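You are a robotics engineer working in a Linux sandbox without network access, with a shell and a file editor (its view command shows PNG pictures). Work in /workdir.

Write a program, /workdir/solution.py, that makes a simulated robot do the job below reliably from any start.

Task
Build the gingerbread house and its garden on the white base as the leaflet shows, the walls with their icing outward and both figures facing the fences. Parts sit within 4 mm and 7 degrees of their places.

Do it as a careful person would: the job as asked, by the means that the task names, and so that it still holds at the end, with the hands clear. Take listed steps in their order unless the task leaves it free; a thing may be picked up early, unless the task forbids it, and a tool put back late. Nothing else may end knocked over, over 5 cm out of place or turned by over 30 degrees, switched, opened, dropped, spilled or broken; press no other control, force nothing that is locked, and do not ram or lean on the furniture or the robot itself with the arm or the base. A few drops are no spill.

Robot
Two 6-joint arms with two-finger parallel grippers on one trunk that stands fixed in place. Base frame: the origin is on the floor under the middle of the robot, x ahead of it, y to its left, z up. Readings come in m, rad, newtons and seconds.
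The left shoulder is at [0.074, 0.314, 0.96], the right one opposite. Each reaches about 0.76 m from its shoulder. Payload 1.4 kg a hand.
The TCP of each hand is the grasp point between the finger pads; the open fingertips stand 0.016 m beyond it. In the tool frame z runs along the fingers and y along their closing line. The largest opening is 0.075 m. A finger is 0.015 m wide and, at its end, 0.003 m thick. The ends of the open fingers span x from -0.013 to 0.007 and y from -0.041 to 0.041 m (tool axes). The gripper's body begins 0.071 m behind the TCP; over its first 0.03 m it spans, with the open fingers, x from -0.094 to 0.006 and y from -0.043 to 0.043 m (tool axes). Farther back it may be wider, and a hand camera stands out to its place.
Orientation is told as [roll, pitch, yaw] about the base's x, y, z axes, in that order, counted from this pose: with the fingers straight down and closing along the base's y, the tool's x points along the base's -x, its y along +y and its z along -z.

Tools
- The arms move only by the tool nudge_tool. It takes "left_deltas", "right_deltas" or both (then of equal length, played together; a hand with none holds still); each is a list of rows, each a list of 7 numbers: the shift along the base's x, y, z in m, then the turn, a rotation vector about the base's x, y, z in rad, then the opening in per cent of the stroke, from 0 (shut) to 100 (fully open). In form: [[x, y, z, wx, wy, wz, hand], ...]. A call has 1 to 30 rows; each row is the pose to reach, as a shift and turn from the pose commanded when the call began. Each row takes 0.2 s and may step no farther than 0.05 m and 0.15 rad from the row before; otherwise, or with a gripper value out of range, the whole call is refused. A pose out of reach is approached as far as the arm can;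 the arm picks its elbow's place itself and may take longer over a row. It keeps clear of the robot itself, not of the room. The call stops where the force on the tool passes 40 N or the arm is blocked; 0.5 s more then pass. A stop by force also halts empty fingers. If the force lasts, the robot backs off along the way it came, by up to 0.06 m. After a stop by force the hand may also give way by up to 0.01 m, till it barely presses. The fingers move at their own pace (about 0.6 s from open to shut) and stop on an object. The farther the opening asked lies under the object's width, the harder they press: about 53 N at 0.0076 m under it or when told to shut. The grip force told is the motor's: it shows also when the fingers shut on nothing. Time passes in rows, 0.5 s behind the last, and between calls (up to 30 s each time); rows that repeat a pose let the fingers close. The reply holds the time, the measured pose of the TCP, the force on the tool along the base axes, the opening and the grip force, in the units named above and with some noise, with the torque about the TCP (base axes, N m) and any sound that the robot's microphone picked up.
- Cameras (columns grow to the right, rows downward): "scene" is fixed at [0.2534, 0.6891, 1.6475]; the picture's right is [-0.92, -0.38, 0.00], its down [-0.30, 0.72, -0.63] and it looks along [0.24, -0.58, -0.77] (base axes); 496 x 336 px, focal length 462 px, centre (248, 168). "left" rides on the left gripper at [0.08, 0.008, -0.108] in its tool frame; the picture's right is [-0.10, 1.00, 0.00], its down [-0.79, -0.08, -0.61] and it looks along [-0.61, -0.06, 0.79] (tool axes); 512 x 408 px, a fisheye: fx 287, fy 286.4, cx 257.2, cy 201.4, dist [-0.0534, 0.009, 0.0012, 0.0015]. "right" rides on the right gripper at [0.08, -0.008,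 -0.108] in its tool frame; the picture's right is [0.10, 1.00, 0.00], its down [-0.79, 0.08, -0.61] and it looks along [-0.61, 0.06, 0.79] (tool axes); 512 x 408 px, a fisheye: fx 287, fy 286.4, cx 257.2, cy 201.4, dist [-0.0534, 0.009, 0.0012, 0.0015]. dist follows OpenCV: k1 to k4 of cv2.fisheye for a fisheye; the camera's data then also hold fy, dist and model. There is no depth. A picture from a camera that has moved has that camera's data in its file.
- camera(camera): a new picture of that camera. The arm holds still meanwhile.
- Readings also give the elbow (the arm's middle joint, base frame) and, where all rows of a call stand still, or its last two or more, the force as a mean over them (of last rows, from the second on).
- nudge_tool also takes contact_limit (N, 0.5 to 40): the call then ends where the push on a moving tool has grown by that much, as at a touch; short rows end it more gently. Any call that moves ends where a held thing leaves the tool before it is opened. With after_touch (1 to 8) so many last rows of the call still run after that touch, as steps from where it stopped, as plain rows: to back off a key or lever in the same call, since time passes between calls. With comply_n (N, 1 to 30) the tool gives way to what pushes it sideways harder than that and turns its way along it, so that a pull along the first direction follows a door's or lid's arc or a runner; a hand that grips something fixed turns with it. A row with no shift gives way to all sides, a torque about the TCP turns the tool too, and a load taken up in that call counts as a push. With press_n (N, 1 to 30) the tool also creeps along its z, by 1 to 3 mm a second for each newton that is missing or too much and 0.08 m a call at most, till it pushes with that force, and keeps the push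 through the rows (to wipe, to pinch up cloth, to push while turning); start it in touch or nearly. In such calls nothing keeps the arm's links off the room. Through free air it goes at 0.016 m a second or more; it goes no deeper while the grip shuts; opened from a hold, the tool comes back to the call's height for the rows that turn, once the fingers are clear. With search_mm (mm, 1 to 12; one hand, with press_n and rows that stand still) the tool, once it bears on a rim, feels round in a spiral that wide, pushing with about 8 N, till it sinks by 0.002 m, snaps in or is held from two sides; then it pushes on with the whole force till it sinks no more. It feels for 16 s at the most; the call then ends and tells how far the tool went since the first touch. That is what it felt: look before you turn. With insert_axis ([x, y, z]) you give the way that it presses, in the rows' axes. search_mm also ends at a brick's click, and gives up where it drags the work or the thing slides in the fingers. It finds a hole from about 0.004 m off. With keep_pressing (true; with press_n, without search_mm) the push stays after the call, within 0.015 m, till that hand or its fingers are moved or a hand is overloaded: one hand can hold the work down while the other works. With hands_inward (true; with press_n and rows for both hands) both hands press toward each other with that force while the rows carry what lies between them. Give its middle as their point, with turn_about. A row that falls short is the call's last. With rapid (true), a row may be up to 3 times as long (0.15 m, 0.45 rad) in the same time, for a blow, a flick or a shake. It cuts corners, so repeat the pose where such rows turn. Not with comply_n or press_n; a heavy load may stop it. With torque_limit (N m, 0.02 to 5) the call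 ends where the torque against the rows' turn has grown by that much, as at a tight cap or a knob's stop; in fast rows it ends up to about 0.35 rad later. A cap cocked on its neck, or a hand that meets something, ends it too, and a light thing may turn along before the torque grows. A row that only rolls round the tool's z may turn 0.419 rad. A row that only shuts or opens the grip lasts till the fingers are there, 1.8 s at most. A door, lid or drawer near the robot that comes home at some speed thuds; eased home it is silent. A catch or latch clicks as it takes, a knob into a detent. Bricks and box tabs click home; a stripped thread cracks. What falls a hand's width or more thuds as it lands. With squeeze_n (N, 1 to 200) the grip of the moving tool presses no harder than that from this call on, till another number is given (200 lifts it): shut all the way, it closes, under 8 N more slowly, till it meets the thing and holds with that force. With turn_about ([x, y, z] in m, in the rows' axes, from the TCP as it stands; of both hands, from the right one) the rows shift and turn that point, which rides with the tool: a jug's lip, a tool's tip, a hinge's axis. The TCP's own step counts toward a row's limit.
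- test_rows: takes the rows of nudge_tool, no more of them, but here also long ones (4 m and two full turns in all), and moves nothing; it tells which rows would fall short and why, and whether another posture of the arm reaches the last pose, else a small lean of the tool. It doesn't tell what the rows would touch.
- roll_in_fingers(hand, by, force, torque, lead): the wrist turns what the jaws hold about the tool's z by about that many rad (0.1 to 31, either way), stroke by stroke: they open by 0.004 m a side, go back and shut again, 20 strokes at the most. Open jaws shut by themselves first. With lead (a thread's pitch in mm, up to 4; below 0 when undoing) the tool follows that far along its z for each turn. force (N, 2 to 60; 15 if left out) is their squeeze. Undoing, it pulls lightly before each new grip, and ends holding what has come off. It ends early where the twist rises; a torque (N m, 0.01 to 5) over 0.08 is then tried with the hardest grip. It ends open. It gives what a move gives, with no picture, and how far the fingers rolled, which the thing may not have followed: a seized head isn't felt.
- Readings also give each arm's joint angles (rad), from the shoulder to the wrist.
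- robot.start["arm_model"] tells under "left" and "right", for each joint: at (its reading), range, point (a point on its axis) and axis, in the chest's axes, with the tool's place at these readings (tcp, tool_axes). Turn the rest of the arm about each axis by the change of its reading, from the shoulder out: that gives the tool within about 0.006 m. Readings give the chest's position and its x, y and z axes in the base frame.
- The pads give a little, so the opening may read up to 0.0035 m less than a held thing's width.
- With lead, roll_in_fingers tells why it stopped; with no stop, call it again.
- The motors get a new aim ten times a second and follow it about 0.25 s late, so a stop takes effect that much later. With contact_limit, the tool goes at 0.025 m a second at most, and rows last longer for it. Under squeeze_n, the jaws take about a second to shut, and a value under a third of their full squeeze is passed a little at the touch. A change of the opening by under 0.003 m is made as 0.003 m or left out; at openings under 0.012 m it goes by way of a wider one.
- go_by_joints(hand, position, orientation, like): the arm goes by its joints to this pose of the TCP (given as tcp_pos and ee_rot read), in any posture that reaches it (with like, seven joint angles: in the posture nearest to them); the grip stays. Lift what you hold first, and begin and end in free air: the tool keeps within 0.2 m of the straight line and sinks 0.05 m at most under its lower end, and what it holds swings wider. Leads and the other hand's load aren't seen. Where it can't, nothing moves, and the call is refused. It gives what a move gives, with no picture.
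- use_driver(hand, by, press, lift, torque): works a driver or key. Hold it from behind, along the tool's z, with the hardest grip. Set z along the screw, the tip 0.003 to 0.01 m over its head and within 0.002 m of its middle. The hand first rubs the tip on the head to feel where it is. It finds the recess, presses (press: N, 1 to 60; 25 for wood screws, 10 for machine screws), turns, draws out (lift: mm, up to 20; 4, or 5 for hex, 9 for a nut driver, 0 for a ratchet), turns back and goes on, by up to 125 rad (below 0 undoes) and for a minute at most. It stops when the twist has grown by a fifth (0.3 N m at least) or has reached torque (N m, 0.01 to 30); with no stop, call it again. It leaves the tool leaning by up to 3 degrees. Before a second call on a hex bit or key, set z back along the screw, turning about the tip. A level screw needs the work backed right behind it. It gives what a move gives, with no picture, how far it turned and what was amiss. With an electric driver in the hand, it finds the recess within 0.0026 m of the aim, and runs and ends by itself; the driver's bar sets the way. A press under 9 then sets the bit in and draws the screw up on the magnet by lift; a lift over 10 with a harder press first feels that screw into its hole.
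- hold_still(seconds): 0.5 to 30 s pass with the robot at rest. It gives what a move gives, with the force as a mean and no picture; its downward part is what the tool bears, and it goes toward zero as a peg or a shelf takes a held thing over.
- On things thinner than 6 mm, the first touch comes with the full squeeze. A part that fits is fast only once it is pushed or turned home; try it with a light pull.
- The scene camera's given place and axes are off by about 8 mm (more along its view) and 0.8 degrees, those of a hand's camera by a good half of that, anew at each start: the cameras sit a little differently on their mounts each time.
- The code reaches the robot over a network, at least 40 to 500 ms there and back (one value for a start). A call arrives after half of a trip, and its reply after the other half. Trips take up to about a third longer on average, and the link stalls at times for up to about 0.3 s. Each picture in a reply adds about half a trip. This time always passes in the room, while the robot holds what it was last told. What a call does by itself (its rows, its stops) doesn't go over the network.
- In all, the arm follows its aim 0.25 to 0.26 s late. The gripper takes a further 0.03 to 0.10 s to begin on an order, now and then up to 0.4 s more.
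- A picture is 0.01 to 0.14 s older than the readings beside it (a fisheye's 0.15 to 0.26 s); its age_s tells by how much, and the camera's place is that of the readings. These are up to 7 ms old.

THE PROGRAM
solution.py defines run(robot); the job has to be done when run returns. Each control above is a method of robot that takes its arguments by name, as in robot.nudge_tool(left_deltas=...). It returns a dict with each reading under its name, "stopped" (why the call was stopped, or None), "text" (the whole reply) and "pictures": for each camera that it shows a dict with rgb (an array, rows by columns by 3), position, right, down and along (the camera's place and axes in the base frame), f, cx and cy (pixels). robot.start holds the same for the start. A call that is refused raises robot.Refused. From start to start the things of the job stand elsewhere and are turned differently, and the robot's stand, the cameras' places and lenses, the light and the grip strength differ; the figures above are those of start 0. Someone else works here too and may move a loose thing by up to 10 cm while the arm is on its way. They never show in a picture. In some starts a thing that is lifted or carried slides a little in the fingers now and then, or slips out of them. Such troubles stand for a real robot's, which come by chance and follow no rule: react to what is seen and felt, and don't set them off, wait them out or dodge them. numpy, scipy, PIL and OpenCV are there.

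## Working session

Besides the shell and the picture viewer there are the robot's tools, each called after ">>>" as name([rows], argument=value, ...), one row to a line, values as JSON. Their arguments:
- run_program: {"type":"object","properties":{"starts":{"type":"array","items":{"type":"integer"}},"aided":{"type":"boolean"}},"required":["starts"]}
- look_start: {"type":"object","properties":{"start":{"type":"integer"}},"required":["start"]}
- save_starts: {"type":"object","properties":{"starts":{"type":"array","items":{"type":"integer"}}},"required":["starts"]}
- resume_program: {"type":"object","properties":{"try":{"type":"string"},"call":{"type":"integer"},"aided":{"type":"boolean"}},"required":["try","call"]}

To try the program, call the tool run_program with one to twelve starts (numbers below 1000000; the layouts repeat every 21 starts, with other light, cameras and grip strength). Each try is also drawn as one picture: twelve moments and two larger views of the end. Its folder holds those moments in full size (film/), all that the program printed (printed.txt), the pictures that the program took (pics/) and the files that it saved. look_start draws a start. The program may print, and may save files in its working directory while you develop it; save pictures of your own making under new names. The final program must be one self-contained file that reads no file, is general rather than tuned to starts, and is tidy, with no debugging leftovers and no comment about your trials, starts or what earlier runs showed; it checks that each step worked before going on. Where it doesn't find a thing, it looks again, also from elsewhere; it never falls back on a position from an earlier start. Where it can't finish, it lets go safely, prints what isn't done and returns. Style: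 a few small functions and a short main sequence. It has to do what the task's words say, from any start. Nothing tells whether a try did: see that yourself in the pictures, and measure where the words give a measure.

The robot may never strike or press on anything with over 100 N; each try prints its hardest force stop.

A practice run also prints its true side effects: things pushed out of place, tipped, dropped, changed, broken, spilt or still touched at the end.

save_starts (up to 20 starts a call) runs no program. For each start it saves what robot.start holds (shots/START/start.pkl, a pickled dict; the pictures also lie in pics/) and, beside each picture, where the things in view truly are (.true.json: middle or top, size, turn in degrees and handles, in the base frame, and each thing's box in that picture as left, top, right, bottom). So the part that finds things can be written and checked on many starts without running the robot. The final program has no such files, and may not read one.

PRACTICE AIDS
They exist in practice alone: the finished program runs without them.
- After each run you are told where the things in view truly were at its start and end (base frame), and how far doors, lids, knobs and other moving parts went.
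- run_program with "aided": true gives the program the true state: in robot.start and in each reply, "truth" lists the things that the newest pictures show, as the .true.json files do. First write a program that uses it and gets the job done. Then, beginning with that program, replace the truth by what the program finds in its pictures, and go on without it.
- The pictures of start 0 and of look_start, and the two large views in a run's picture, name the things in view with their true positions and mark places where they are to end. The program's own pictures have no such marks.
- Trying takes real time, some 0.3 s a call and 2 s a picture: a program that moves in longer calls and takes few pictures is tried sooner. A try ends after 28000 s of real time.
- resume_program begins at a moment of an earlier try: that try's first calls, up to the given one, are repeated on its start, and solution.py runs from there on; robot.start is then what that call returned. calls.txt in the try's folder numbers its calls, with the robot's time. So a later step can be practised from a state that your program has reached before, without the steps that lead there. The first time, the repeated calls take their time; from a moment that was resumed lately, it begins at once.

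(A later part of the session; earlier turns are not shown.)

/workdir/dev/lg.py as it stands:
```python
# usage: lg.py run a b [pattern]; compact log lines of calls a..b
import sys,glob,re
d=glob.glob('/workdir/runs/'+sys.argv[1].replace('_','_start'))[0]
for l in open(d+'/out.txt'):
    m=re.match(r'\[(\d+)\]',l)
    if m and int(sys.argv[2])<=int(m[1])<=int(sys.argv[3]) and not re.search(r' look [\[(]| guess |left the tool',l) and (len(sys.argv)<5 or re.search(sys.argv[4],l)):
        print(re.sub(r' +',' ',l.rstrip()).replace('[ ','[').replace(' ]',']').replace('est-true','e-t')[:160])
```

>>> run_program(starts=[315,316,317,318,320,324,325,327,328,331,333,334], aided=true)

```text
start 315: the program ran to its end; ended at 2091 s after 651 calls; force stops 0; side effects: none; picture: runs/045_start315/film.png
truly, at the start (base frame, m): gingerbread gable middle [0.685, 0.295, 0.807], turned -90.0 degrees; gingerbread wall middle [0.575, 0.295, 0.784], turned -90.0 degrees; gingerbread roof panel middle [0.555, -0.172, 0.764], turned 96.0 degrees; gingerbread figure middle [0.46, 0.337, 0.787], turned -90.0 degrees; wafer fence middle [0.43, 0.105, 0.772], turned -90.0 degrees; gingerbread gable middle [0.63, 0.295, 0.807], turned -90.0 degrees; gingerbread wall middle [0.52, 0.295, 0.784], turned -90.0 degrees; gingerbread roof panel middle [0.72, -0.196, 0.764], turned -44.0 degrees; gingerbread figure middle [0.46, 0.253, 0.787], turned -90.0 degrees; wafer fence middle [0.43, -0.005, 0.772], turned -90.0 degrees; chocolate chimney middle [0.469, 0.076, 0.772], turned 18.0 degrees; forked tree half middle [0.43, -0.115, 0.792], turned -90.0 degrees; pointed tree half middle [0.43, -0.218, 0.799], turned -90.0 degrees; peppermint stick middle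 [0.5, -0.235, 0.787], turned -90.0 degrees; pastry board middle [0.57, 0.05, 0.754], turned -90.0 degrees; grooved house base middle [0.61, 0.05, 0.763], turned -90.0 degrees
truly, at the end (base frame, m): gingerbread gable middle [0.552, 0.05, 0.815], turned -88.0 degrees; gingerbread wall middle [0.599, 0.096, 0.792], turned -178.0 degrees; gingerbread roof panel middle [0.599, 0.089, 0.854], turned -88.0 degrees; gingerbread figure middle [0.563, 0.163, 0.795], turned -88.0 degrees; wafer fence middle [0.478, -0.004, 0.78], turned -88.0 degrees; gingerbread gable middle [0.653, 0.053, 0.815], turned 92.0 degrees; gingerbread wall middle [0.603, 0.007, 0.792], turned 2.0 degrees; gingerbread roof panel middle [0.602, 0.014, 0.854], turned -88.0 degrees; gingerbread figure middle [0.526, -0.065, 0.795], turned -88.0 degrees; wafer fence middle [0.475, 0.1, 0.78], turned -88.0 degrees; chocolate chimney middle [0.601, 0.051, 0.888], turned 92.0 degrees; forked tree half middle [0.61, -0.062, 0.8], turned -88.0 degrees; pointed tree half middle [0.611, -0.062, 0.807], turned -178.0 degrees; peppermint stick middle [0.478, 0.167, 0.795], turned -92.0 degrees
The house and its garden are built.

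start 316: the program ran to its end; ended at 1878 s after 653 calls; force stops 0; side effects: none; picture: runs/045_start316/film.png
truly, at the start (base frame, m): gingerbread gable middle [0.585, 0.145, 0.807], turned -90.0 degrees; gingerbread wall middle [0.475, 0.145, 0.784], turned -90.0 degrees; gingerbread roof panel middle [0.487, -0.348, 0.764], turned 0.0 degrees; gingerbread figure middle [0.36, 0.187, 0.787], turned -90.0 degrees; wafer fence middle [0.33, -0.045, 0.772], turned -90.0 degrees; gingerbread gable middle [0.53, 0.145, 0.807], turned -90.0 degrees; gingerbread wall middle [0.42, 0.145, 0.784], turned -90.0 degrees; gingerbread roof panel middle [0.621, -0.34, 0.764], turned 116.0 degrees; gingerbread figure middle [0.36, 0.103, 0.787], turned -90.0 degrees; wafer fence middle [0.33, -0.155, 0.772], turned -90.0 degrees; chocolate chimney middle [0.295, -0.412, 0.772], turned -88.0 degrees; forked tree half middle [0.33, -0.265, 0.792], turned -90.0 degrees; pointed tree half middle [0.33, -0.368, 0.799], turned -90.0 degrees; peppermint stick middle [0.4, -0.385, 0.787], turned -90.0 degrees; pastry board middle [0.47, -0.1, 0.754], turned -90.0 degrees; grooved house base middle [0.51, -0.1, 0.763], turned -90.0 degrees
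truly, at the end (base frame, m): gingerbread gable middle [0.494, -0.1, 0.815], turned -90.0 degrees; gingerbread wall middle [0.545, -0.056, 0.792], turned 180.0 degrees; gingerbread roof panel middle [0.545, -0.137, 0.854], turned -90.0 degrees; gingerbread figure middle [0.51, 0.012, 0.795], turned -90.0 degrees; wafer fence middle [0.42, -0.048, 0.78], turned -90.0 degrees; gingerbread gable middle [0.595, -0.1, 0.815], turned 90.0 degrees; gingerbread wall middle [0.545, -0.145, 0.792], turned 0.0 degrees; gingerbread roof panel middle [0.546, -0.062, 0.854], turned 90.0 degrees; gingerbread figure middle [0.465, -0.214, 0.795], turned -90.0 degrees; wafer fence middle [0.42, -0.153, 0.78], turned -90.0 degrees; chocolate chimney middle [0.546, -0.099, 0.888], turned -90.0 degrees; forked tree half middle [0.55, -0.214, 0.8], turned -90.0 degrees; pointed tree half middle [0.55, -0.214, 0.807], turned 0.0 degrees; peppermint stick middle [0.425, 0.02, 0.795], turned -89.0 degrees
truly, parts that move: linen top drawer slides from 0 (shut) to 230 (open) mm: -0 at the start, -0 to -0 on the way, -0 at the end
The house and its garden are built.

start 317: the program ran to its end; ended at 1826 s after 619 calls; force stops 0; side effects: none; picture: runs/045_start317/film.png
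truly, at the start (base frame, m): gingerbread gable middle [0.535, 0.145, 0.807], turned -90.0 degrees; gingerbread wall middle [0.425, 0.145, 0.784], turned -90.0 degrees; gingerbread roof panel middle [0.437, -0.348, 0.764], turned 0.0 degrees; gingerbread figure middle [0.31, 0.187, 0.787], turned -90.0 degrees; wafer fence middle [0.28, -0.045, 0.772], turned -90.0 degrees; gingerbread gable middle [0.48, 0.145, 0.807], turned -90.0 degrees; gingerbread wall middle [0.37, 0.145, 0.784], turned -90.0 degrees; gingerbread roof panel middle [0.566, -0.368, 0.764], turned 151.0 degrees; gingerbread figure middle [0.31, 0.103, 0.787], turned -90.0 degrees; wafer fence middle [0.28, -0.155, 0.772], turned -90.0 degrees; chocolate chimney middle [0.635, -0.233, 0.755], turned 18.0 degrees; forked tree half middle [0.28, -0.265, 0.792], turned -90.0 degrees; pointed tree half middle [0.28, -0.368, 0.799], turned -90.0 degrees; peppermint stick middle [0.35, -0.385, 0.787], turned -90.0 degrees; pastry board middle [0.42, -0.1, 0.754], turned -90.0 degrees; grooved house base middle [0.46, -0.1, 0.763], turned -90.0 degrees
truly, at the end (base frame, m): gingerbread gable middle [0.545, -0.101, 0.815], turned 90.0 degrees; gingerbread wall middle [0.495, -0.056, 0.792], turned 180.0 degrees; gingerbread roof panel middle [0.495, -0.063, 0.854], turned 90.0 degrees; gingerbread figure middle [0.46, 0.012, 0.795], turned -90.0 degrees; wafer fence middle [0.37, -0.048, 0.78], turned -90.0 degrees; gingerbread gable middle [0.443, -0.101, 0.815], turned -90.0 degrees; gingerbread wall middle [0.495, -0.145, 0.792], turned 0.0 degrees; gingerbread roof panel middle [0.496, -0.138, 0.854], turned 90.0 degrees; gingerbread figure middle [0.415, -0.215, 0.795], turned -90.0 degrees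; wafer fence middle [0.37, -0.152, 0.78], turned -90.0 degrees; chocolate chimney middle [0.494, -0.101, 0.888], turned -90.0 degrees; forked tree half middle [0.5, -0.214, 0.8], turned -90.0 degrees; pointed tree half middle [0.5, -0.214, 0.807], turned 0.0 degrees; peppermint stick middle [0.375, 0.02, 0.795], turned -88.0 degrees
The house and its garden are built.

start 318: the program ran to its end; ended at 1832 s after 606 calls; force stops 0; side effects: none; picture: runs/045_start318/film.png
truly, at the start (base frame, m): gingerbread gable middle [0.635, 0.195, 0.807], turned -90.0 degrees; gingerbread wall middle [0.525, 0.195, 0.784], turned -90.0 degrees; gingerbread roof panel middle [0.537, -0.298, 0.764], turned 0.0 degrees; gingerbread figure middle [0.41, 0.237, 0.787], turned -90.0 degrees; wafer fence middle [0.38, 0.005, 0.772], turned -90.0 degrees; gingerbread gable middle [0.58, 0.195, 0.807], turned -90.0 degrees; gingerbread wall middle [0.47, 0.195, 0.784], turned -90.0 degrees; gingerbread roof panel middle [0.647, -0.298, 0.764], turned 0.0 degrees; gingerbread figure middle [0.41, 0.153, 0.787], turned -90.0 degrees; wafer fence middle [0.38, -0.105, 0.772], turned -90.0 degrees; chocolate chimney middle [0.416, -0.354, 0.772], turned -84.0 degrees; forked tree half middle [0.38, -0.215, 0.792], turned -90.0 degrees; pointed tree half middle [0.38, -0.318, 0.799], turned -90.0 degrees; peppermint stick middle [0.45, -0.335, 0.787], turned -90.0 degrees; pastry board middle [0.52, -0.05, 0.754], turned -90.0 degrees; grooved house base middle [0.56, -0.05, 0.763], turned -90.0 degrees
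truly, at the end (base frame, m): gingerbread gable middle [0.501, -0.047, 0.815], turned -92.0 degrees; gingerbread wall middle [0.551, -0.093, 0.792], turned -2.0 degrees; gingerbread roof panel middle [0.553, -0.011, 0.854], turned -92.0 degrees; gingerbread figure middle [0.521, 0.064, 0.795], turned -92.0 degrees; wafer fence middle [0.429, 0.006, 0.78], turned -92.0 degrees; gingerbread gable middle [0.603, -0.05, 0.815], turned 88.0 degrees; gingerbread wall middle [0.555, -0.004, 0.792], turned 178.0 degrees; gingerbread roof panel middle [0.553, -0.086, 0.854], turned 88.0 degrees; gingerbread figure middle [0.47, -0.161, 0.795], turned -92.0 degrees; wafer fence middle [0.427, -0.097, 0.78], turned -92.0 degrees; chocolate chimney middle [0.554, -0.049, 0.888], turned -92.0 degrees; forked tree half middle [0.554, -0.163, 0.8], turned -92.0 degrees; pointed tree half middle [0.554, -0.163, 0.807], turned -2.0 degrees; peppermint stick middle [0.436, 0.074, 0.795], turned -92.0 degrees
The house and its garden are built.

start 320: the program ran to its end; ended at 2034 s after 720 calls; force stops 0; side effects: none; picture: runs/045_start320/film.png
truly, at the start (base frame, m): gingerbread gable middle [0.685, 0.245, 0.807], turned -90.0 degrees; gingerbread wall middle [0.575, 0.245, 0.784], turned -90.0 degrees; gingerbread roof panel middle [0.587, -0.248, 0.764], turned 0.0 degrees; gingerbread figure middle [0.46, 0.287, 0.787], turned -90.0 degrees; wafer fence middle [0.43, 0.055, 0.772], turned -90.0 degrees; gingerbread gable middle [0.63, 0.245, 0.807], turned -90.0 degrees; gingerbread wall middle [0.52, 0.245, 0.784], turned -90.0 degrees; gingerbread roof panel middle [0.708, -0.263, 0.764], turned 36.0 degrees; gingerbread figure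 middle [0.46, 0.203, 0.787], turned -90.0 degrees; wafer fence middle [0.43, -0.055, 0.772], turned -90.0 degrees; chocolate chimney middle [0.467, -0.232, 0.772], turned 101.0 degrees; forked tree half middle [0.43, -0.165, 0.792], turned -90.0 degrees; pointed tree half middle [0.43, -0.268, 0.799], turned -90.0 degrees; peppermint stick middle [0.5, -0.285, 0.787], turned -90.0 degrees
truly, at the end (base frame, m): gingerbread gable middle [0.552, -0.005, 0.815], turned -92.0 degrees; gingerbread wall middle [0.607, 0.037, 0.792], turned 178.0 degrees; gingerbread roof panel middle [0.607, 0.03, 0.854], turned 88.0 degrees; gingerbread figure middle [0.574, 0.107, 0.795], turned -92.0 degrees; wafer fence middle [0.482, 0.051, 0.78], turned -92.0 degrees; gingerbread gable middle [0.655, -0.009, 0.815], turned 88.0 degrees; gingerbread wall middle [0.603, -0.051, 0.792], turned -2.0 degrees; gingerbread roof panel middle [0.603, -0.045, 0.854], turned 88.0 degrees; gingerbread figure middle [0.52, -0.118, 0.795], turned -92.0 degrees; wafer fence middle [0.477, -0.054, 0.78], turned -92.0 degrees; chocolate chimney middle [0.604, -0.007, 0.888], turned -92.0 degrees; forked tree half middle [0.605, -0.121, 0.8], turned 88.0 degrees; pointed tree half middle [0.605, -0.121, 0.807], turned 178.0 degrees; peppermint stick middle [0.489, 0.118, 0.795], turned -93.0 degrees
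The house and its garden are built.

start 324: the program ran to its end; ended at 2302 s after 817 calls; force stops 0; side effects: none; picture: runs/045_start324/film.png
truly, at the start (base frame, m): gingerbread gable middle [0.685, 0.145, 0.807], turned -90.0 degrees; gingerbread wall middle [0.575, 0.145, 0.784], turned -90.0 degrees; gingerbread roof panel middle [0.587, -0.348, 0.764], turned 0.0 degrees; gingerbread figure middle [0.46, 0.187, 0.787], turned -90.0 degrees; wafer fence middle [0.43, -0.045, 0.772], turned -90.0 degrees; gingerbread gable middle [0.63, 0.145, 0.807], turned -90.0 degrees; gingerbread wall middle [0.52, 0.145, 0.784], turned -90.0 degrees; gingerbread roof panel middle [0.703, -0.354, 0.764], turned 151.0 degrees; gingerbread figure middle [0.46, 0.103, 0.787], turned -90.0 degrees; wafer fence middle [0.43, -0.155, 0.772], turned -90.0 degrees; chocolate chimney middle [0.518, -0.346, 0.772], turned -15.0 degrees; forked tree half middle [0.43, -0.265, 0.792], turned -90.0 degrees; pointed tree half middle [0.43, -0.368, 0.799], turned -90.0 degrees; peppermint stick middle [0.5, -0.385, 0.787], turned -90.0 degrees; pastry board middle [0.57, -0.1, 0.754], turned -90.0 degrees; grooved house base middle [0.61, -0.1, 0.763], turned -90.0 degrees
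truly, at the end (base frame, m): gingerbread gable middle [0.551, -0.099, 0.815], turned -92.0 degrees; gingerbread roof panel middle [0.601, -0.063, 0.854], turned 88.0 degrees; gingerbread figure middle [0.568, 0.013, 0.795], turned -92.0 degrees; wafer fence middle [0.477, -0.045, 0.78], turned -91.0 degrees; gingerbread gable middle [0.651, -0.102, 0.815], turned 88.0 degrees; gingerbread wall middle [0.6, -0.144, 0.792], turned -1.0 degrees; gingerbread roof panel middle [0.6, -0.138, 0.854], turned 88.0 degrees; gingerbread figure middle [0.518, -0.212, 0.795], turned -91.0 degrees; wafer fence middle [0.475, -0.149, 0.78], turned -91.0 degrees; chocolate chimney middle [0.601, -0.101, 0.888], turned 88.0 degrees; forked tree half middle [0.603, -0.214, 0.8], turned 89.0 degrees; pointed tree half middle [0.602, -0.214, 0.807], turned -1.0 degrees; peppermint stick middle [0.484, 0.023, 0.795], turned -92.0 degrees
The house and its garden are built.

start 325: the program ran to its end; ended at 2149 s after 772 calls; force stops 0; side effects: none; picture: runs/045_start325/film.png
truly, at the start (base frame, m): gingerbread gable middle [0.635, 0.195, 0.807], turned -90.0 degrees; gingerbread wall middle [0.525, 0.195, 0.784], turned -90.0 degrees; gingerbread roof panel middle [0.514, -0.258, 0.764], turned 90.0 degrees; gingerbread figure middle [0.41, 0.237, 0.787], turned -90.0 degrees; wafer fence middle [0.38, 0.005, 0.772], turned -90.0 degrees; gingerbread gable middle [0.58, 0.195, 0.807], turned -90.0 degrees; gingerbread wall middle [0.47, 0.195, 0.784], turned -90.0 degrees; gingerbread roof panel middle [0.647, -0.298, 0.764], turned 0.0 degrees; gingerbread figure middle [0.41, 0.153, 0.787], turned -90.0 degrees; wafer fence middle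 [0.38, -0.105, 0.772], turned -90.0 degrees; chocolate chimney middle [0.418, -0.092, 0.772], turned -94.0 degrees; forked tree half middle [0.38, -0.215, 0.792], turned -90.0 degrees; pointed tree half middle [0.38, -0.318, 0.799], turned -90.0 degrees; peppermint stick middle [0.45, -0.335, 0.787], turned -90.0 degrees
truly, at the end (base frame, m): gingerbread gable middle [0.502, -0.047, 0.815], turned -92.0 degrees; gingerbread wall middle [0.55, -0.093, 0.792], turned -2.0 degrees; gingerbread roof panel middle [0.553, -0.011, 0.854], turned 88.0 degrees; gingerbread figure middle [0.521, 0.064, 0.795], turned -92.0 degrees; wafer fence middle [0.429, 0.007, 0.78], turned -92.0 degrees; gingerbread gable middle [0.601, -0.05, 0.815], turned 88.0 degrees; gingerbread wall middle [0.553, -0.005, 0.792], turned 178.0 degrees; gingerbread roof panel middle [0.552, -0.086, 0.854], turned 88.0 degrees; gingerbread figure middle [0.468, -0.161, 0.795], turned -93.0 degrees; wafer fence middle [0.425, -0.097, 0.78], turned -92.0 degrees; chocolate chimney middle [0.55, -0.049, 0.888], turned -92.0 degrees; forked tree half middle [0.553, -0.163, 0.8], turned 88.0 degrees; pointed tree half middle [0.553, -0.163, 0.807], turned -2.0 degrees; peppermint stick middle [0.435, 0.074, 0.795], turned -94.0 degrees
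The house and its garden are built.

start 327: the program ran to its end; ended at 2130 s after 708 calls; force stops 0; side effects: none; picture: runs/045_start327/film.png
truly, at the start (base frame, m): gingerbread gable middle [0.635, 0.195, 0.807], turned -90.0 degrees; gingerbread wall middle [0.525, 0.195, 0.784], turned -90.0 degrees; gingerbread roof panel middle [0.537, -0.298, 0.764], turned 0.0 degrees; gingerbread figure middle [0.41, 0.237, 0.787], turned -90.0 degrees; wafer fence middle [0.38, 0.005, 0.772], turned -90.0 degrees; gingerbread gable middle [0.58, 0.195, 0.807], turned -90.0 degrees; gingerbread wall middle [0.47, 0.195, 0.784], turned -90.0 degrees; gingerbread roof panel middle [0.695, -0.353, 0.764], turned -94.0 degrees; gingerbread figure middle [0.41, 0.153, 0.787], turned -90.0 degrees; wafer fence middle [0.38, -0.105, 0.772], turned -90.0 degrees; chocolate chimney middle [0.734, -0.185, 0.753], turned -97.0 degrees; forked tree half middle [0.38, -0.215, 0.792], turned -90.0 degrees; pointed tree half middle [0.38, -0.318, 0.799], turned -90.0 degrees; peppermint stick middle [0.45, -0.335, 0.787], turned -90.0 degrees
truly, at the end (base frame, m): gingerbread gable middle [0.499, -0.046, 0.815], turned -92.0 degrees; gingerbread wall middle [0.553, -0.005, 0.792], turned 178.0 degrees; gingerbread roof panel middle [0.548, -0.086, 0.854], turned -92.0 degrees; gingerbread figure middle [0.52, 0.064, 0.795], turned -92.0 degrees; wafer fence middle [0.429, 0.008, 0.78], turned -92.0 degrees; gingerbread gable middle [0.604, -0.05, 0.815], turned 88.0 degrees; gingerbread wall middle [0.55, -0.093, 0.792], turned -2.0 degrees; gingerbread roof panel middle [0.553, -0.011, 0.854], turned -92.0 degrees; gingerbread figure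 middle [0.467, -0.16, 0.795], turned -92.0 degrees; wafer fence middle [0.425, -0.096, 0.78], turned -92.0 degrees; chocolate chimney middle [0.55, -0.048, 0.889], turned -92.0 degrees; forked tree half middle [0.553, -0.163, 0.8], turned -92.0 degrees; pointed tree half middle [0.553, -0.163, 0.807], turned -2.0 degrees; peppermint stick middle [0.436, 0.076, 0.795], turned -92.0 degrees
truly, parts that move: linen top drawer slides from 0 (shut) to 230 (open) mm: -0 at the start, -0 to -0 on the way, -0 at the end
The house and its garden are built.

start 328: the program ran to its end; ended at 1864 s after 633 calls; force stops 0; side effects: none; picture: runs/045_start328/film.png
truly, at the start (base frame, m): gingerbread gable middle [0.685, 0.295, 0.807], turned -90.0 degrees; gingerbread wall middle [0.575, 0.295, 0.784], turned -90.0 degrees; gingerbread roof panel middle [0.587, -0.198, 0.764], turned 0.0 degrees; gingerbread figure middle [0.46, 0.337, 0.787], turned -90.0 degrees; wafer fence middle [0.43, 0.105, 0.772], turned -90.0 degrees; gingerbread gable middle [0.63, 0.295, 0.807], turned -90.0 degrees; gingerbread wall middle [0.52, 0.295, 0.784], turned -90.0 degrees; gingerbread roof panel middle [0.732, -0.195, 0.764], turned 61.0 degrees; gingerbread figure middle [0.46, 0.253, 0.787], turned -90.0 degrees; wafer fence middle [0.43, -0.005, 0.772], turned -90.0 degrees; chocolate chimney middle [0.498, -0.158, 0.772], turned -90.0 degrees; forked tree half middle [0.43, -0.115, 0.792], turned -90.0 degrees; pointed tree half middle [0.43, -0.218, 0.799], turned -90.0 degrees; peppermint stick middle [0.5, -0.235, 0.787], turned -90.0 degrees; pastry board middle [0.57, 0.05, 0.754], turned -90.0 degrees; grooved house base middle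 [0.61, 0.05, 0.763], turned -90.0 degrees
truly, at the end (base frame, m): gingerbread gable middle [0.554, 0.049, 0.815], turned -89.0 degrees; gingerbread wall middle [0.603, 0.095, 0.792], turned -179.0 degrees; gingerbread roof panel middle [0.601, 0.088, 0.854], turned 91.0 degrees; gingerbread figure middle [0.566, 0.162, 0.795], turned -89.0 degrees; wafer fence middle [0.477, 0.1, 0.78], turned -89.0 degrees; gingerbread gable middle [0.653, 0.052, 0.815], turned 91.0 degrees; gingerbread wall middle [0.604, 0.006, 0.792], turned 1.0 degrees; gingerbread roof panel middle [0.604, 0.013, 0.854], turned 91.0 degrees; gingerbread figure middle [0.526, -0.065, 0.795], turned -89.0 degrees; wafer fence middle [0.479, -0.004, 0.78], turned -89.0 degrees; chocolate chimney middle [0.607, 0.05, 0.888], turned -89.0 degrees; forked tree half middle [0.61, -0.063, 0.8], turned -89.0 degrees; pointed tree half middle [0.611, -0.063, 0.807], turned -179.0 degrees; peppermint stick middle [0.481, 0.168, 0.795], turned -91.0 degrees
The house and its garden are built.

start 331: the program ran to its end; ended at 2407 s after 788 calls; force stops 0; side effects: none; picture: runs/045_start331/film.png
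truly, at the start (base frame, m): gingerbread gable middle [0.685, 0.245, 0.807], turned -90.0 degrees; gingerbread wall middle [0.575, 0.245, 0.784], turned -90.0 degrees; gingerbread roof panel middle [0.587, -0.248, 0.764], turned 0.0 degrees; gingerbread figure middle [0.46, 0.287, 0.787], turned -90.0 degrees; wafer fence middle [0.43, 0.055, 0.772], turned -90.0 degrees; gingerbread gable middle [0.63, 0.245, 0.807], turned -90.0 degrees; gingerbread wall middle [0.52, 0.245, 0.784], turned -90.0 degrees; gingerbread roof panel middle [0.757, -0.237, 0.763], turned -9.0 degrees; gingerbread figure middle [0.46, 0.203, 0.787], turned -90.0 degrees; wafer fence middle [0.43, -0.055, 0.772], turned -90.0 degrees; chocolate chimney middle [0.483, -0.199, 0.772], turned 79.0 degrees; forked tree half middle [0.43, -0.165, 0.792], turned -90.0 degrees; pointed tree half middle [0.43, -0.268, 0.799], turned -90.0 degrees; peppermint stick middle [0.5, -0.285, 0.787], turned -90.0 degrees
truly, at the end (base frame, m): gingerbread gable middle [0.554, 0.001, 0.815], turned -88.0 degrees; gingerbread roof panel middle [0.602, 0.04, 0.854], turned 92.0 degrees; gingerbread figure middle [0.565, 0.114, 0.795], turned -89.0 degrees; wafer fence middle [0.481, -0.053, 0.78], turned -88.0 degrees; gingerbread gable middle [0.653, 0.004, 0.815], turned 92.0 degrees; gingerbread wall middle [0.605, -0.041, 0.792], turned 2.0 degrees; gingerbread roof panel middle [0.605, -0.035, 0.854], turned -88.0 degrees; gingerbread figure middle [0.527, -0.113, 0.795], turned -88.0 degrees; wafer fence middle [0.477, 0.051, 0.78], turned -89.0 degrees; chocolate chimney middle [0.604, 0.003, 0.888], turned -88.0 degrees; forked tree half middle [0.612, -0.111, 0.8], turned 92.0 degrees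; pointed tree half middle [0.612, -0.11, 0.807], turned -178.0 degrees; peppermint stick middle [0.48, 0.119, 0.795], turned -89.0 degrees
The house and its garden are built.

start 333: the program ran to its end; ended at 2017 s after 642 calls; force stops 0; side effects: none; picture: runs/045_start333/film.png
truly, at the start (base frame, m): gingerbread gable middle [0.585, 0.195, 0.807], turned -90.0 degrees; gingerbread wall middle [0.475, 0.195, 0.784], turned -90.0 degrees; gingerbread roof panel middle [0.487, -0.298, 0.764], turned 0.0 degrees; gingerbread figure middle [0.36, 0.237, 0.787], turned -90.0 degrees; wafer fence middle [0.33, 0.005, 0.772], turned -90.0 degrees; gingerbread gable middle [0.53, 0.195, 0.807], turned -90.0 degrees; gingerbread wall middle [0.42, 0.195, 0.784], turned -90.0 degrees; gingerbread roof panel middle [0.597, -0.298, 0.764], turned 0.0 degrees; gingerbread figure middle [0.36, 0.153, 0.787], turned -90.0 degrees; wafer fence middle [0.33, -0.105, 0.772], turned -90.0 degrees; chocolate chimney middle [0.363, -0.094, 0.772], turned 90.0 degrees; forked tree half middle [0.33, -0.215, 0.792], turned -90.0 degrees; pointed tree half middle [0.33, -0.318, 0.799], turned -90.0 degrees; peppermint stick middle [0.4, -0.335, 0.787], turned -90.0 degrees; pastry board middle [0.47, -0.05, 0.754], turned -90.0 degrees; grooved house base middle [0.51, -0.05, 0.763], turned -90.0 degrees
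truly, at the end (base frame, m): gingerbread gable middle [0.494, -0.05, 0.815], turned -90.0 degrees; gingerbread roof panel middle [0.543, -0.013, 0.854], turned -90.0 degrees; gingerbread figure middle [0.51, 0.062, 0.795], turned -90.0 degrees; wafer fence middle [0.42, 0.002, 0.78], turned -90.0 degrees; gingerbread gable middle [0.595, -0.051, 0.815], turned 90.0 degrees; gingerbread wall middle [0.545, -0.094, 0.792], turned 0.0 degrees; gingerbread roof panel middle [0.546, -0.088, 0.854], turned -90.0 degrees; gingerbread figure middle [0.465, -0.164, 0.795], turned -90.0 degrees; wafer fence middle [0.42, -0.102, 0.78], turned -90.0 degrees; chocolate chimney middle [0.547, -0.051, 0.888], turned 90.0 degrees; forked tree half middle [0.55, -0.164, 0.8], turned -90.0 degrees; pointed tree half middle [0.55, -0.164, 0.807], turned 0.0 degrees; peppermint stick middle [0.425, 0.07, 0.795], turned -90.0 degrees
The house and its garden are built.

start 334: the program ran to its end; ended at 1663 s after 576 calls; force stops 0; side effects: none; picture: runs/045_start334/film.png
truly, at the start (base frame, m): gingerbread gable middle [0.585, 0.145, 0.807], turned -90.0 degrees; gingerbread wall middle [0.475, 0.145, 0.784], turned -90.0 degrees; gingerbread roof panel middle [0.487, -0.348, 0.764], turned 0.0 degrees; gingerbread figure middle [0.36, 0.187, 0.787], turned -90.0 degrees; wafer fence middle [0.33, -0.045, 0.772], turned -90.0 degrees; gingerbread gable middle [0.53, 0.145, 0.807], turned -90.0 degrees; gingerbread wall middle [0.42, 0.145, 0.784], turned -90.0 degrees; gingerbread roof panel middle [0.597, -0.348, 0.764], turned 0.0 degrees; gingerbread figure middle [0.36, 0.103, 0.787], turned -90.0 degrees; wafer fence middle [0.33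, -0.155, 0.772], turned -90.0 degrees; chocolate chimney middle [0.369, -0.425, 0.772], turned -156.0 degrees; forked tree half middle [0.33, -0.265, 0.792], turned -90.0 degrees; pointed tree half middle [0.33, -0.368, 0.799], turned -90.0 degrees; peppermint stick middle [0.4, -0.385, 0.787], turned -90.0 degrees; pastry board middle [0.47, -0.1, 0.754], turned -90.0 degrees; grooved house base middle [0.51, -0.1, 0.763], turned -90.0 degrees
truly, at the end (base frame, m): gingerbread gable middle [0.495, -0.101, 0.815], turned -90.0 degrees; gingerbread wall middle [0.544, -0.056, 0.792], turned 180.0 degrees; gingerbread roof panel middle [0.542, -0.063, 0.854], turned -90.0 degrees; gingerbread figure middle [0.51, 0.012, 0.795], turned -90.0 degrees; wafer fence middle [0.42, -0.048, 0.78], turned -90.0 degrees; gingerbread gable middle [0.595, -0.101, 0.815], turned 90.0 degrees; gingerbread wall middle [0.546, -0.145, 0.792], turned 0.0 degrees; gingerbread roof panel middle [0.547, -0.138, 0.854], turned 90.0 degrees; gingerbread figure middle [0.465, -0.215, 0.795], turned -90.0 degrees; wafer fence middle [0.42, -0.152, 0.78], turned -90.0 degrees; chocolate chimney middle [0.545, -0.1, 0.888], turned -90.0 degrees; forked tree half middle [0.55, -0.215, 0.8], turned -90.0 degrees; pointed tree half middle [0.55, -0.214, 0.807], turned 0.0 degrees; peppermint stick middle [0.425, 0.02, 0.795], turned -90.0 degrees
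The house and its garden are built.
```

```bash
cd /workdir && python3 dev/sum.py 045 2>&1 | cut -c1-220 | head -90; cat dev/harness.py | sed -n 1,200p | grep -n "def score" -A28
```

```text
== 045_start315 layout 0 legs 18 hovers 23  end real 3913 cpu 542 clock 2091
    gable [155] pinch 38.0 > 7.3 mm 7.2 N 1.3 s 
    roof [321] MISHAP the roof is lost
    audit [651] SCORE gab 1.8/2 gab 0.7/0 wal 1.6/0 wal 0.9/0 roo 2.2/0 roo 1.3/0 chi 1.6/0 for 1.1/0 poi 0.5/0 fig 0.5/0 fig 0.1/0 sti 1.0/0 fen 0.4/0 fen 0.9/0 base moved 43.0
== 045_start316 layout 1 legs 16 hovers 23  end real 3733 cpu 559 clock 1878
    audit [642] placed 0.24 off 0.39 [0.5 1.2 0.1] [-0.4 1.4 0. ] | est-true [-1.3 1.4 -0.2] yaw -1.9 tilt 1/0
    audit [647] placed 0.21 off 1.11 [-0.6 0.3 -1.1] [-0.1 -7.8 -0.1] | est-true [-7.7 1.2 -1.6] yaw -2.0 tilt 8/0
    audit [653] SCORE gab 0.5/0 gab 1.5/2 wal 0.5/0 wal 0.5/0 roo 1.1/0 roo 1.2/0 chi 1.4/0 for 0.0/0 poi 0.2/0 fig 0.0/0 fig 0.0/0 sti 0.0/0 fen 0.2/0 fen 1.0/0 base moved 0.0
== 045_start317 layout 2 legs 17 hovers 25  end real 3862 cpu 575 clock 1826
    chimney [336] placed 0.67 off 0.76 [-0.2 -0. -3. ] [-0.1 -0.3 0.1] | est-true [ 8.4 10.6 -0. ] yaw -25.4 tilt 90/90
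    chimney [341] placed 0.78 off 1.34 [ 0.8 -0.5 -5.3] [ 0. -0.9 -0.2] | est-true [ 7.5 12. -0.5] yaw -26.0 tilt 90/90
    fence [600] placed 0.33 off 0.16 [-0.3 0.5 -0. ] [-0.4 0.8 -0.2] | est-true [ 4.3 8. -0.3] yaw 2.7 tilt 1/0
    audit [613] placed 0.19 off 0.28 [0.8 0.1 0.8] [-0.2 -0.4 -0.2] | est-true [4.8 7.3 0.6] yaw 2.6 tilt 0/0
    audit [619] SCORE gab 1.1/0 gab 2.7/3 wal 0.5/0 wal 0.5/0 roo 1.2/0 roo 1.1/0 chi 1.4/0 for 0.0/0 poi 0.2/0 fig 1.0/0 fig 0.0/0 sti 0.0/0 fen 0.2/0 fen 0.2/0 base moved 0.0
== 045_start318 layout 3 legs 16 hovers 27  end real 3558 cpu 491 clock 1831
    audit [599] placed 0.35 off 0.19 [ 0.1 0.6 -1. ] [ 0.1 1.3 -0. ] | est-true [-3.3 -4.3 -1.3] yaw 0.5 tilt 1/0
    audit [606] SCORE gab 1.1/0 gab 2.6/3 wal 0.9/0 wal 0.8/0 roo 1.3/0 roo 2.0/0 chi 1.0/0 for 0.3/0 poi 0.4/0 fig 1.1/0 fig 0.9/0 sti 1.5/0 fen 1.4/0 fen 0.8/0 base moved 42.0
== 045_start320 layout 5 legs 19 hovers 30  end real 4055 cpu 633 clock 2034
    gable [96] placed 0.39 off 0.94 [1.2 0.2 3.3] [-0.7 2.5 -0. ] | est-true [-7.4 -2. 3.3] yaw -0.6 tilt 3/4
    gable [154] pinch 40.1 > 7.5 mm 7.9 N 1.2 s 
    chimney [418] MISHAP the chimney is lost
    chimney [451] placed 0.78 off 1.01 [-0.2 4.6 0.2] [ 1.8 0.2 -1.4] | est-true [ 0.8 -5. 0.2] yaw -2.0 tilt 2/0
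    audit [713] placed 0.32 off 0.28 [ 0.2 -0.2 1. ] [ 0.2 -0. 0.2] | est-true [-0.2 -1.9 0.7] yaw -0.2 tilt 0/0
    audit [720] SCORE gab 1.2/0 gab 3.5/4 wal 1.3/0 wal 0.5/0 roo 2.1/0 roo 0.9/0 chi 1.3/0 for 1.2/0 poi 1.2/0 fig 1.2/0 fig 0.1/0 sti 0.3/0 fen 0.9/0 fen 1.3/0 base moved 40.3
== 045_start324 layout 9 legs 19 hovers 46  end real 4366 cpu 629 clock 2302
    gable [109] hovers 5
    gable [242] hovers 10
    roof [452] hovers 4
    roof [518] hovers 4
    audit [810] placed 0.30 off 0.34 [-0.3 -0.6 -0.5] [ 0.5 0.1 -0. ] | est-true [19.6 5.1 -0.8] yaw 2.0 tilt 1/0
    audit [817] SCORE gab 1.6/1 gab 0.6/1 wal 0.3/0 wal 0.2/0 roo 1.7/1 roo 0.5/1 chi 1.4/1 for 1.1/0 poi 2.0/0 fig 1.0/0 fig 0.0/1 sti 1.0/0 fen 0.5/0 fen 0.5/0 base moved 44.0
== 045_start325 layout 10 legs 20 hovers 31  end real 4212 cpu 664 clock 2149
    chimney [71] placed 0.65 off 1.24 [ 3.7 -3. 0.1] [ 0.7 0.2 -0.7] | est-true [ 5.2 -7.5 0.1] yaw 0.0 tilt 1/0
    chimney [76] placed 0.83 off 1.16 [ 3.3 -3.2 0.5] [ 0.1 -0. -1.6] | est-true [ 4.9 -7.9 0.5] yaw -0.8 tilt 0/0
    gable [170] MISHAP the gable does not go into its place
    audit [772] SCORE gab 1.0/0 gab 0.7/0 wal 0.6/0 wal 0.8/0 roo 0.4/0 roo 2.0/0 chi 2.0/0 for 0.3/0 poi 0.4/0 fig 0.6/1 fig 0.1/0 sti 1.5/0 fen 0.3/0 fen 0.4/0 base moved 43.0
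== 045_start327 layout 12 legs 19 hovers 29  end real 4334 cpu 725 clock 2130
    chimney [362] MISHAP the chimney is lost
    audit [708] SCORE gab 2.6/4 gab 3.5/4 wal 1.4/0 wal 0.5/0 roo 1.0/0 roo 2.7/0 chi 2.2/0 for 0.7/0 poi 0.7/0 fig 1.2/0 fig 1.3/0 sti 0.3/0 fen 0.3/0 fen 0.4/0 base moved 43.1
== 045_start328 layout 13 legs 17 hovers 20  end real 3732 cpu 486 clock 1863
    gable [113] pinch 37.9 > 7.2 mm 7.1 N 1.1 s 
    gable [119] MISHAP the gable has shifted in the fingers
    roof [298] rake 48 24.0 0 [-1. -0.2 0. ] [ 2.4 15. 4.8 3.8 16.6 -15.3] [-0. -0.5 58.9]
    audit [620] placed 0.68 off 1.09 [ 4.2 -0.2 0.1] [ 0.3 0.4 -0.7] | est-true [6.3 7.5 0.1] yaw 2.2 tilt 1/0
    audit [620] placed 0.28 off 0.55 [-0.1 0.6 -0.1] [-1.1 -0. -0. ] | est-true [12. 7.5 -0.3] yaw 2.8 tilt 1/0
    audit [625] placed 0.19 off 0.28 [ 0.3 -1.2 -0.6] [-0.5 -0.3 0.1] | est-true [ 3.7 0.9 -0.8] yaw 2.9 tilt 1/0
    audit [633] SCORE gab 0.7/0 gab 0.9/0 wal 0.8/0 wal 0.3/0 roo 1.6/0 roo 0.7/0 chi 4.1/0 for 0.3/0 poi 1.1/0 fig 1.0/0 fig 0.0/0 sti 0.5/0 fen 0.5/0 fen 0.5/0 base moved 42.0
== 045_start331 layout 16 legs 21 hovers 29  end real 4446 cpu 661 clock 2407
    gable [129] hovers 5
    gable [143] pinch 38.1 > 7.3 mm 7.3 N 1.2 s 
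    wall [193] MISHAP the wall does not go into its place
    roof [411] rake 52 22.0 180 [-1. -0.1 0. ] [ 0.3 15. 5.5 2. 15.5 15.1] [ 3.4 2.4 62.1]
    audit [788] SCORE gab 1.0/0 gab 0.7/0 wal 0.7/0 wal 0.6/0 roo 1.6/0 roo 0.4/0 chi 0.2/0 for 1.1/0 poi 1.1/0 fig 1.1/0 fig 0.1/1 sti 0.1/0 fen 0.4/1 fen 0.3/0 base moved 41.0
== 045_start333 layout 18 legs 18 hovers 30  end real 3793 cpu 524 clock 2017
    gable [105] MISHAP the gable does not go into its place
    audit [635] placed 0.18 off 0.21 [-0.8 -0.3 0.3] [0.1 0.4 0.2] | est-true [-1.3 -5.5 0. ] yaw -0.2 tilt 0/0
    audit [642] SCORE gab 1.1/0 gab 1.5/2 wal 0.5/0 wal 0.5/0 roo 2.4/0 roo 1.1/0 chi 2.2/0 for 0.0/0 poi 0.2/0 fig 0.0/0 fig 0.0/0 sti 0.0/0 fen 0.2/0 fen 0.2/0 base moved 0.0
== 045_start334 layout 19 legs 16 hovers 24  end real 3405 cpu 478 clock 1662
    audit [570] placed 0.86 off 0.78 [-2.6 -1.1 -1.4] [-0.4 -0.1 -0.1] | est-true [ -1.2 -10.1 -0.7] yaw 0.5 tilt 40/40
    audit [576] SCORE gab 1.1/0 gab 1.1/0 wal 1.1/0 wal 1.1/0 roo 3.2/0 roo 2.0/0 chi 0.0/0 for 1.0/0 poi 0.2/0 fig 1.0/0 fig 0.0/0 sti 0.0/0 fen 0.2/0 fen 0.2/0 base moved 0.0
67:def score(robot):
68-    # true errors of the parts against the base, from the newest truths
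69-    robot.camera(camera='scene');L=[t.get('things',t) if isinstance(t,dict) else t for t in SPY.truths[::-1] if t]
70-    b=next((x for t in L for x in t if 'house base' in x['name']),None)
71-    if not b: return
72-    B=pose(np.array(b['centre'])-Z*0.011,Z*(b['yaw']+90)*DEG);out=''
73-    for name,c in [('gable',(84.5,0,63)),('gable',(-14.5,0,63)),('wall',(35,44.5,40)),('wall',(35,-44.5,40)),('roof',(35,38.2,101.7)),('roof',(35,-38.2,101.7)),('chimney',(35,0,136)),('forked',(40,-114,48)),('pointed',(40,-114,54.8)),('figure',(-45,-114,43)),('figure',(0,112,43)),('stick',(-85,120,43)),('fence',(-90,52,27.8)),('fence',(-90,-52,27.8))]:
74-        e=next((e for t in L for e in [sorted(((at(inv(B),x['centre'])*1e3-c,x) for x in t if name in x['name']),key=lambda e:np.linalg.norm(e[0]))] if e and np.linalg.norm(e[0][0])<25),None)
75-        out+=' %s %s'%(name[:3],'MISSING' if not e else '%.1f/%d'%(np.linalg.norm(e[0][0]),max(abs((e[0][1]['yaw']-b['yaw']+45)%90-45)*(name!='stick'),abs(e[0][1]['tilt']-40*(name=='roof')))))
76-    say('SCORE',out,'base moved %.1f'%(1e3*np.linalg.norm(np.array(b['centre'])-[x for t in L for x in t if 'house base' in x['name']][-1]['centre'])))
```

```bash
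cd /workdir && grep -n "chimney" runs/045_start328/out.txt | cut -c1-200 | tail -5; python3 dev/lg.py 045_328 385 430 | cut -c1-190; python3 dev/lg.py 045_328 612 633 placed | cut -c1-190
```

```text
213:[340] chimney [ 0.  0. 25.] l c6.6 tilt 43 camdn lean 0/0 open 56/50 to [35.  0.]
[385] cage [-0.2 0.4 1.2] [-0.1 -0.1 -0.1]
[386] pinch 26.9 > 6.7 mm 4.4 N 1.2 s
[387] lifted 6.7 mm 4.0 N
[392] hold 0.69 0.71 3.9 N [-0.6 -1.8 2.5] [-0.3 0.3 -0.] | e-t [11.9 6.6 0.8] yaw 2.8 tilt 12/12
[392] stance 2.3 > 2.3 lean -12
[396] hold 0.61 3.9 N [-0.7 -1.3 3.5] [0.1 0.4 -0.1] | e-t [12.4 4.6 1.9] yaw 3.1 tilt 12/12
[396] hover [0.4 -0.3 15.8] [0. 0. -0.1]
[398] stir [-0.1 0.9 10.6] [0. -0.1 0.1]
[400] stir [-0.3 1.8 8.1] [0.6 0.2 -0.2]
[402] hold 0.61 3.8 N [-0.8 -1.4 4.] [0.1 0.4 -0.1] | e-t [12.6 4.8 2.2] yaw 2.8 tilt 12/12
[402] down [1.3 1.1 8.1] [0.5 0.2 -0.4]
[403] home [0.2 1.5 8.4] [0.4 0. 0.1]
[410] placed 0.70 off 0.54 [-0.2 1.3 1.7] [0.1 0. -0.2] | e-t [12.2 4.9 1.7] yaw 3.0 tilt 0/0
[410] CHECKPOINT put real 2223 cpu 267 clock 1176
[410] pointed tree [0. -18. 53.] r c7.2 tilt 39 camdn lean 0/0 open 27/27 to [40. -114.]
[416] rest 0.64 [0.4 0.4 0.2] [-0. 0.2 0.2] | e-t [18.8 0.2 -0.1] yaw 2.9 tilt 0/0
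[418] cage [-0.6 -1.6 -0.8] [0.3 -0.4 -0.3]
[419] pinch 26.9 > 6.7 mm 4.2 N 1.1 s
[420] lifted 6.7 mm 4.0 N
[426] hold 0.79 0.79 4.3 N [-1. -1.4 1.4] [-1.3 0.3 -0.] | e-t [12.5 7.1 1.3] yaw 2.9 tilt 1/1
[426] stance 4.0 > 4.0 lean 0
[430] hold 0.74 3.4 N [-1.1 -1.4 1.3] [-1.3 0.3 -0.] | e-t [13. 7.2 0.6] yaw 2.8 tilt 0/1
[430] hover [1.6 -0.4 86.8] [0.2 -0. -0.]
[430] stance 4.0 > 4.0 lean 0
[615] placed 0.82 off 0.23 [0.6 0.2 -0.8] [0.1 0.1 0.2] | e-t [4.3 6.9 -0.8] yaw 3.2 tilt 40/40
[620] placed 0.87 off 0.34 [-0.6 -0.7 -1.] [-0.3 -0.5 0.1] | e-t [8.1 7.6 -0.6] yaw 3.2 tilt 40/40
[620] placed 0.68 off 1.09 [4.2 -0.2 0.1] [0.3 0.4 -0.7] | e-t [6.3 7.5 0.1] yaw 2.2 tilt 1/0
[620] placed 0.28 off 0.55 [-0.1 0.6 -0.1] [-1.1 -0. -0.] | e-t [12. 7.5 -0.3] yaw 2.8 tilt 1/0
[625] placed 0.69 off 0.61 [-0.6 1.4 -0.2] [-0.5 1.3 0.2] | e-t [12.2 8. -0.4] yaw 3.0 tilt 1/0
[625] placed 0.60 off 0.27 [0.2 -1. 0.5] [-0.3 0.2 0.2] | e-t [10.7 3.6 0.5] yaw 3.1 tilt 0/0
[625] placed 0.59 off 0.15 [0.7 -0.1 -0.7] [0.2 -0.7 -0.1] | e-t [0.2 5.7 -0.7] yaw 2.7 tilt 1/0
[625] placed 0.80 off 0.26 [0. -1. -1.4] [0.3 0.1 0.] | e-t [-0. 1. -1.4] yaw 4.9 tilt 0/0
[625] placed 0.19 off 0.28 [0.3 -1.2 -0.6] [-0.5 -0.3 0.1] | e-t [3.7 0.9 -0.8] yaw 2.9 tilt 1/0
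[631] placed 0.66 off 0.26 [-0.4 -0.9 0.5] [-0.1 0.6 -0.1] | e-t [3. 1.5 0.2] yaw 2.8 tilt 1/0
[631] placed 0.39 off 0.46 [0.5 -1.5 -0.6] [0.2 1.6 0.1] | e-t [9.4 1.2 -0.9] yaw 3.0 tilt 2/0
```

```bash
cd /workdir && python3 dev/lg.py 045_324 165 250 'gable|hover|stir|down|stance|hold|deeper' | cut -c1-170
```

```text
[167] hold 0.49 4.1 N [-1.3 -3.3 3.] [-0.7 0.3 0.9] | e-t [12.5 7. -0.7] yaw 3.5 tilt 12/12
[167] hover [1.3 2.6 15.3] [0.1 -0.3 0.]
[167] stance 2.1 > 2.1 lean 12
[171] hold 0.52 3.6 N [-1.4 -0.6 1.9] [1.5 0.3 0.9] | e-t [13.9 7.2 -0.7] yaw 4.3 tilt 12/12
[171] hover [0.6 4.4 13.4] [2.1 -0.2 -0.5]
[171] stance 2.1 > 2.5 lean 9
[174] hold 0.60 3.7 N [-1.4 -0.6 1.3] [1.5 0.3 0.9] | e-t [14.3 7.1 -0.8] yaw 3.4 tilt 9/9
[174] hover [3.4 1.4 13.7] [0. -0.3 0.]
[174] stance 2.5 > 2.8 lean 9
[180] hold 0.52 3.3 N [-1.4 0.7 0.8] [2.4 0.4 0.9] | e-t [15.7 7.2 -0.1] yaw 3.4 tilt 8/8
[180] hover [3.3 3.1 14.5] [0.8 -0.6 -0.1]
[180] stance 2.8 > 2.6 lean 9
[186] hold 0.32 0.47 4.2 N [-1.5 1.7 -0.1] [3.1 0.3 0.9] | e-t [12.9 4.5 -7.2] yaw 3.8 tilt 9/10
[186] hover [1.3 3.6 22.4] [0.9 0.3 0.1]
[186] stance 2.6 > 2.3 lean 9
[189] hold 0.46 3.6 N [-1.4 -1.2 4.1] [1.1 0.3 0.7] | e-t [12. 7.3 -0.8] yaw 2.9 tilt 9/9
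[189] hover [1.6 -2.3 19.8] [-1.8 -0.2 -0.4]
[192] stir [0.4 -3. 8.5] [-2.2 0.3 -0.3]
[194] stir [-2.3 -4.4 17.8] [-2.4 1. -0.1]
[200] hold 0.44 0.46 4.1 N [-1.6 3.1 1.6] [3.8 0.4 0.7] | e-t [14.4 7.6 -0.8] yaw 2.8 tilt 11/10
[200] down [-4.6 -0.1 13.1] [-0. 1.5 -0.6]
[200] stance 2.3 > 2.5 lean 9
[203] hold 0.53 3.7 N [-1.5 4. 1.4] [4.7 0.4 0.7] | e-t [15.8 7.2 0.] yaw 3.5 tilt 9/9
[203] hover [2.7 2.7 15.6] [0.6 -0.2 0.]
[206] stir [0.7 0.8 13.6] [0.5 0.6 0.2]
[208] stir [-1.3 2.1 14.8] [0.7 1.1 0.2]
[214] hold 0.53 3.8 N [-1.9 3. 2.8] [4.1 0.5 0.7] | e-t [14.5 7.5 -1.3] yaw 2.7 tilt 10/10
[214] deeper [-0.4 0.2 9.5] [-0.4 1.2 0.5]
[217] hold 0.51 4.0 N [-1.7 2.2 2.9] [3.8 0.4 0.6] | e-t [15.1 7.3 -0.5] yaw 2.7 tilt 10/10
[217] down [0.1 0.5 13.3] [-0.3 1.1 0.4]
[217] stance 2.5 > 2.2 lean 12
[221] hold 0.59 4.1 N [-1.4 2.9 3.3] [3.7 0.2 0.8] | e-t [14.9 6.9 -0.5] yaw 3.5 tilt 12/12
[221] hover [1.4 4.2 24.6] [-0.2 0.1 0.2]
[221] stance 2.2 > 2.0 lean 9
[224] hold 0.61 3.5 N [-1.4 2.6 3.1] [3.7 0.2 0.7] | e-t [15. 6.9 -0.2] yaw 3.3 tilt 9/9
[224] hover [4.3 1.3 17.4] [-0.2 -0.1 -0.]
[227] stir [1.2 -0.5 13.7] [-0.4 0.8 0.1]
[229] stir [0.2 1.9 13.5] [0. 1.1 -0.1]
[234] hold 0.50 4.1 N [-2. 3.1 3.4] [4.3 0.6 0.7] | e-t [14.3 6.9 -1.1] yaw 2.7 tilt 11/11
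[234] down [-0.7 0.3 7.8] [0.1 1.6 0.4]
[242] gable [0. 0. 80.] l c10.6 tilt 59 camdn lean -21/0 open 38/27 to [-14. 0.]
```

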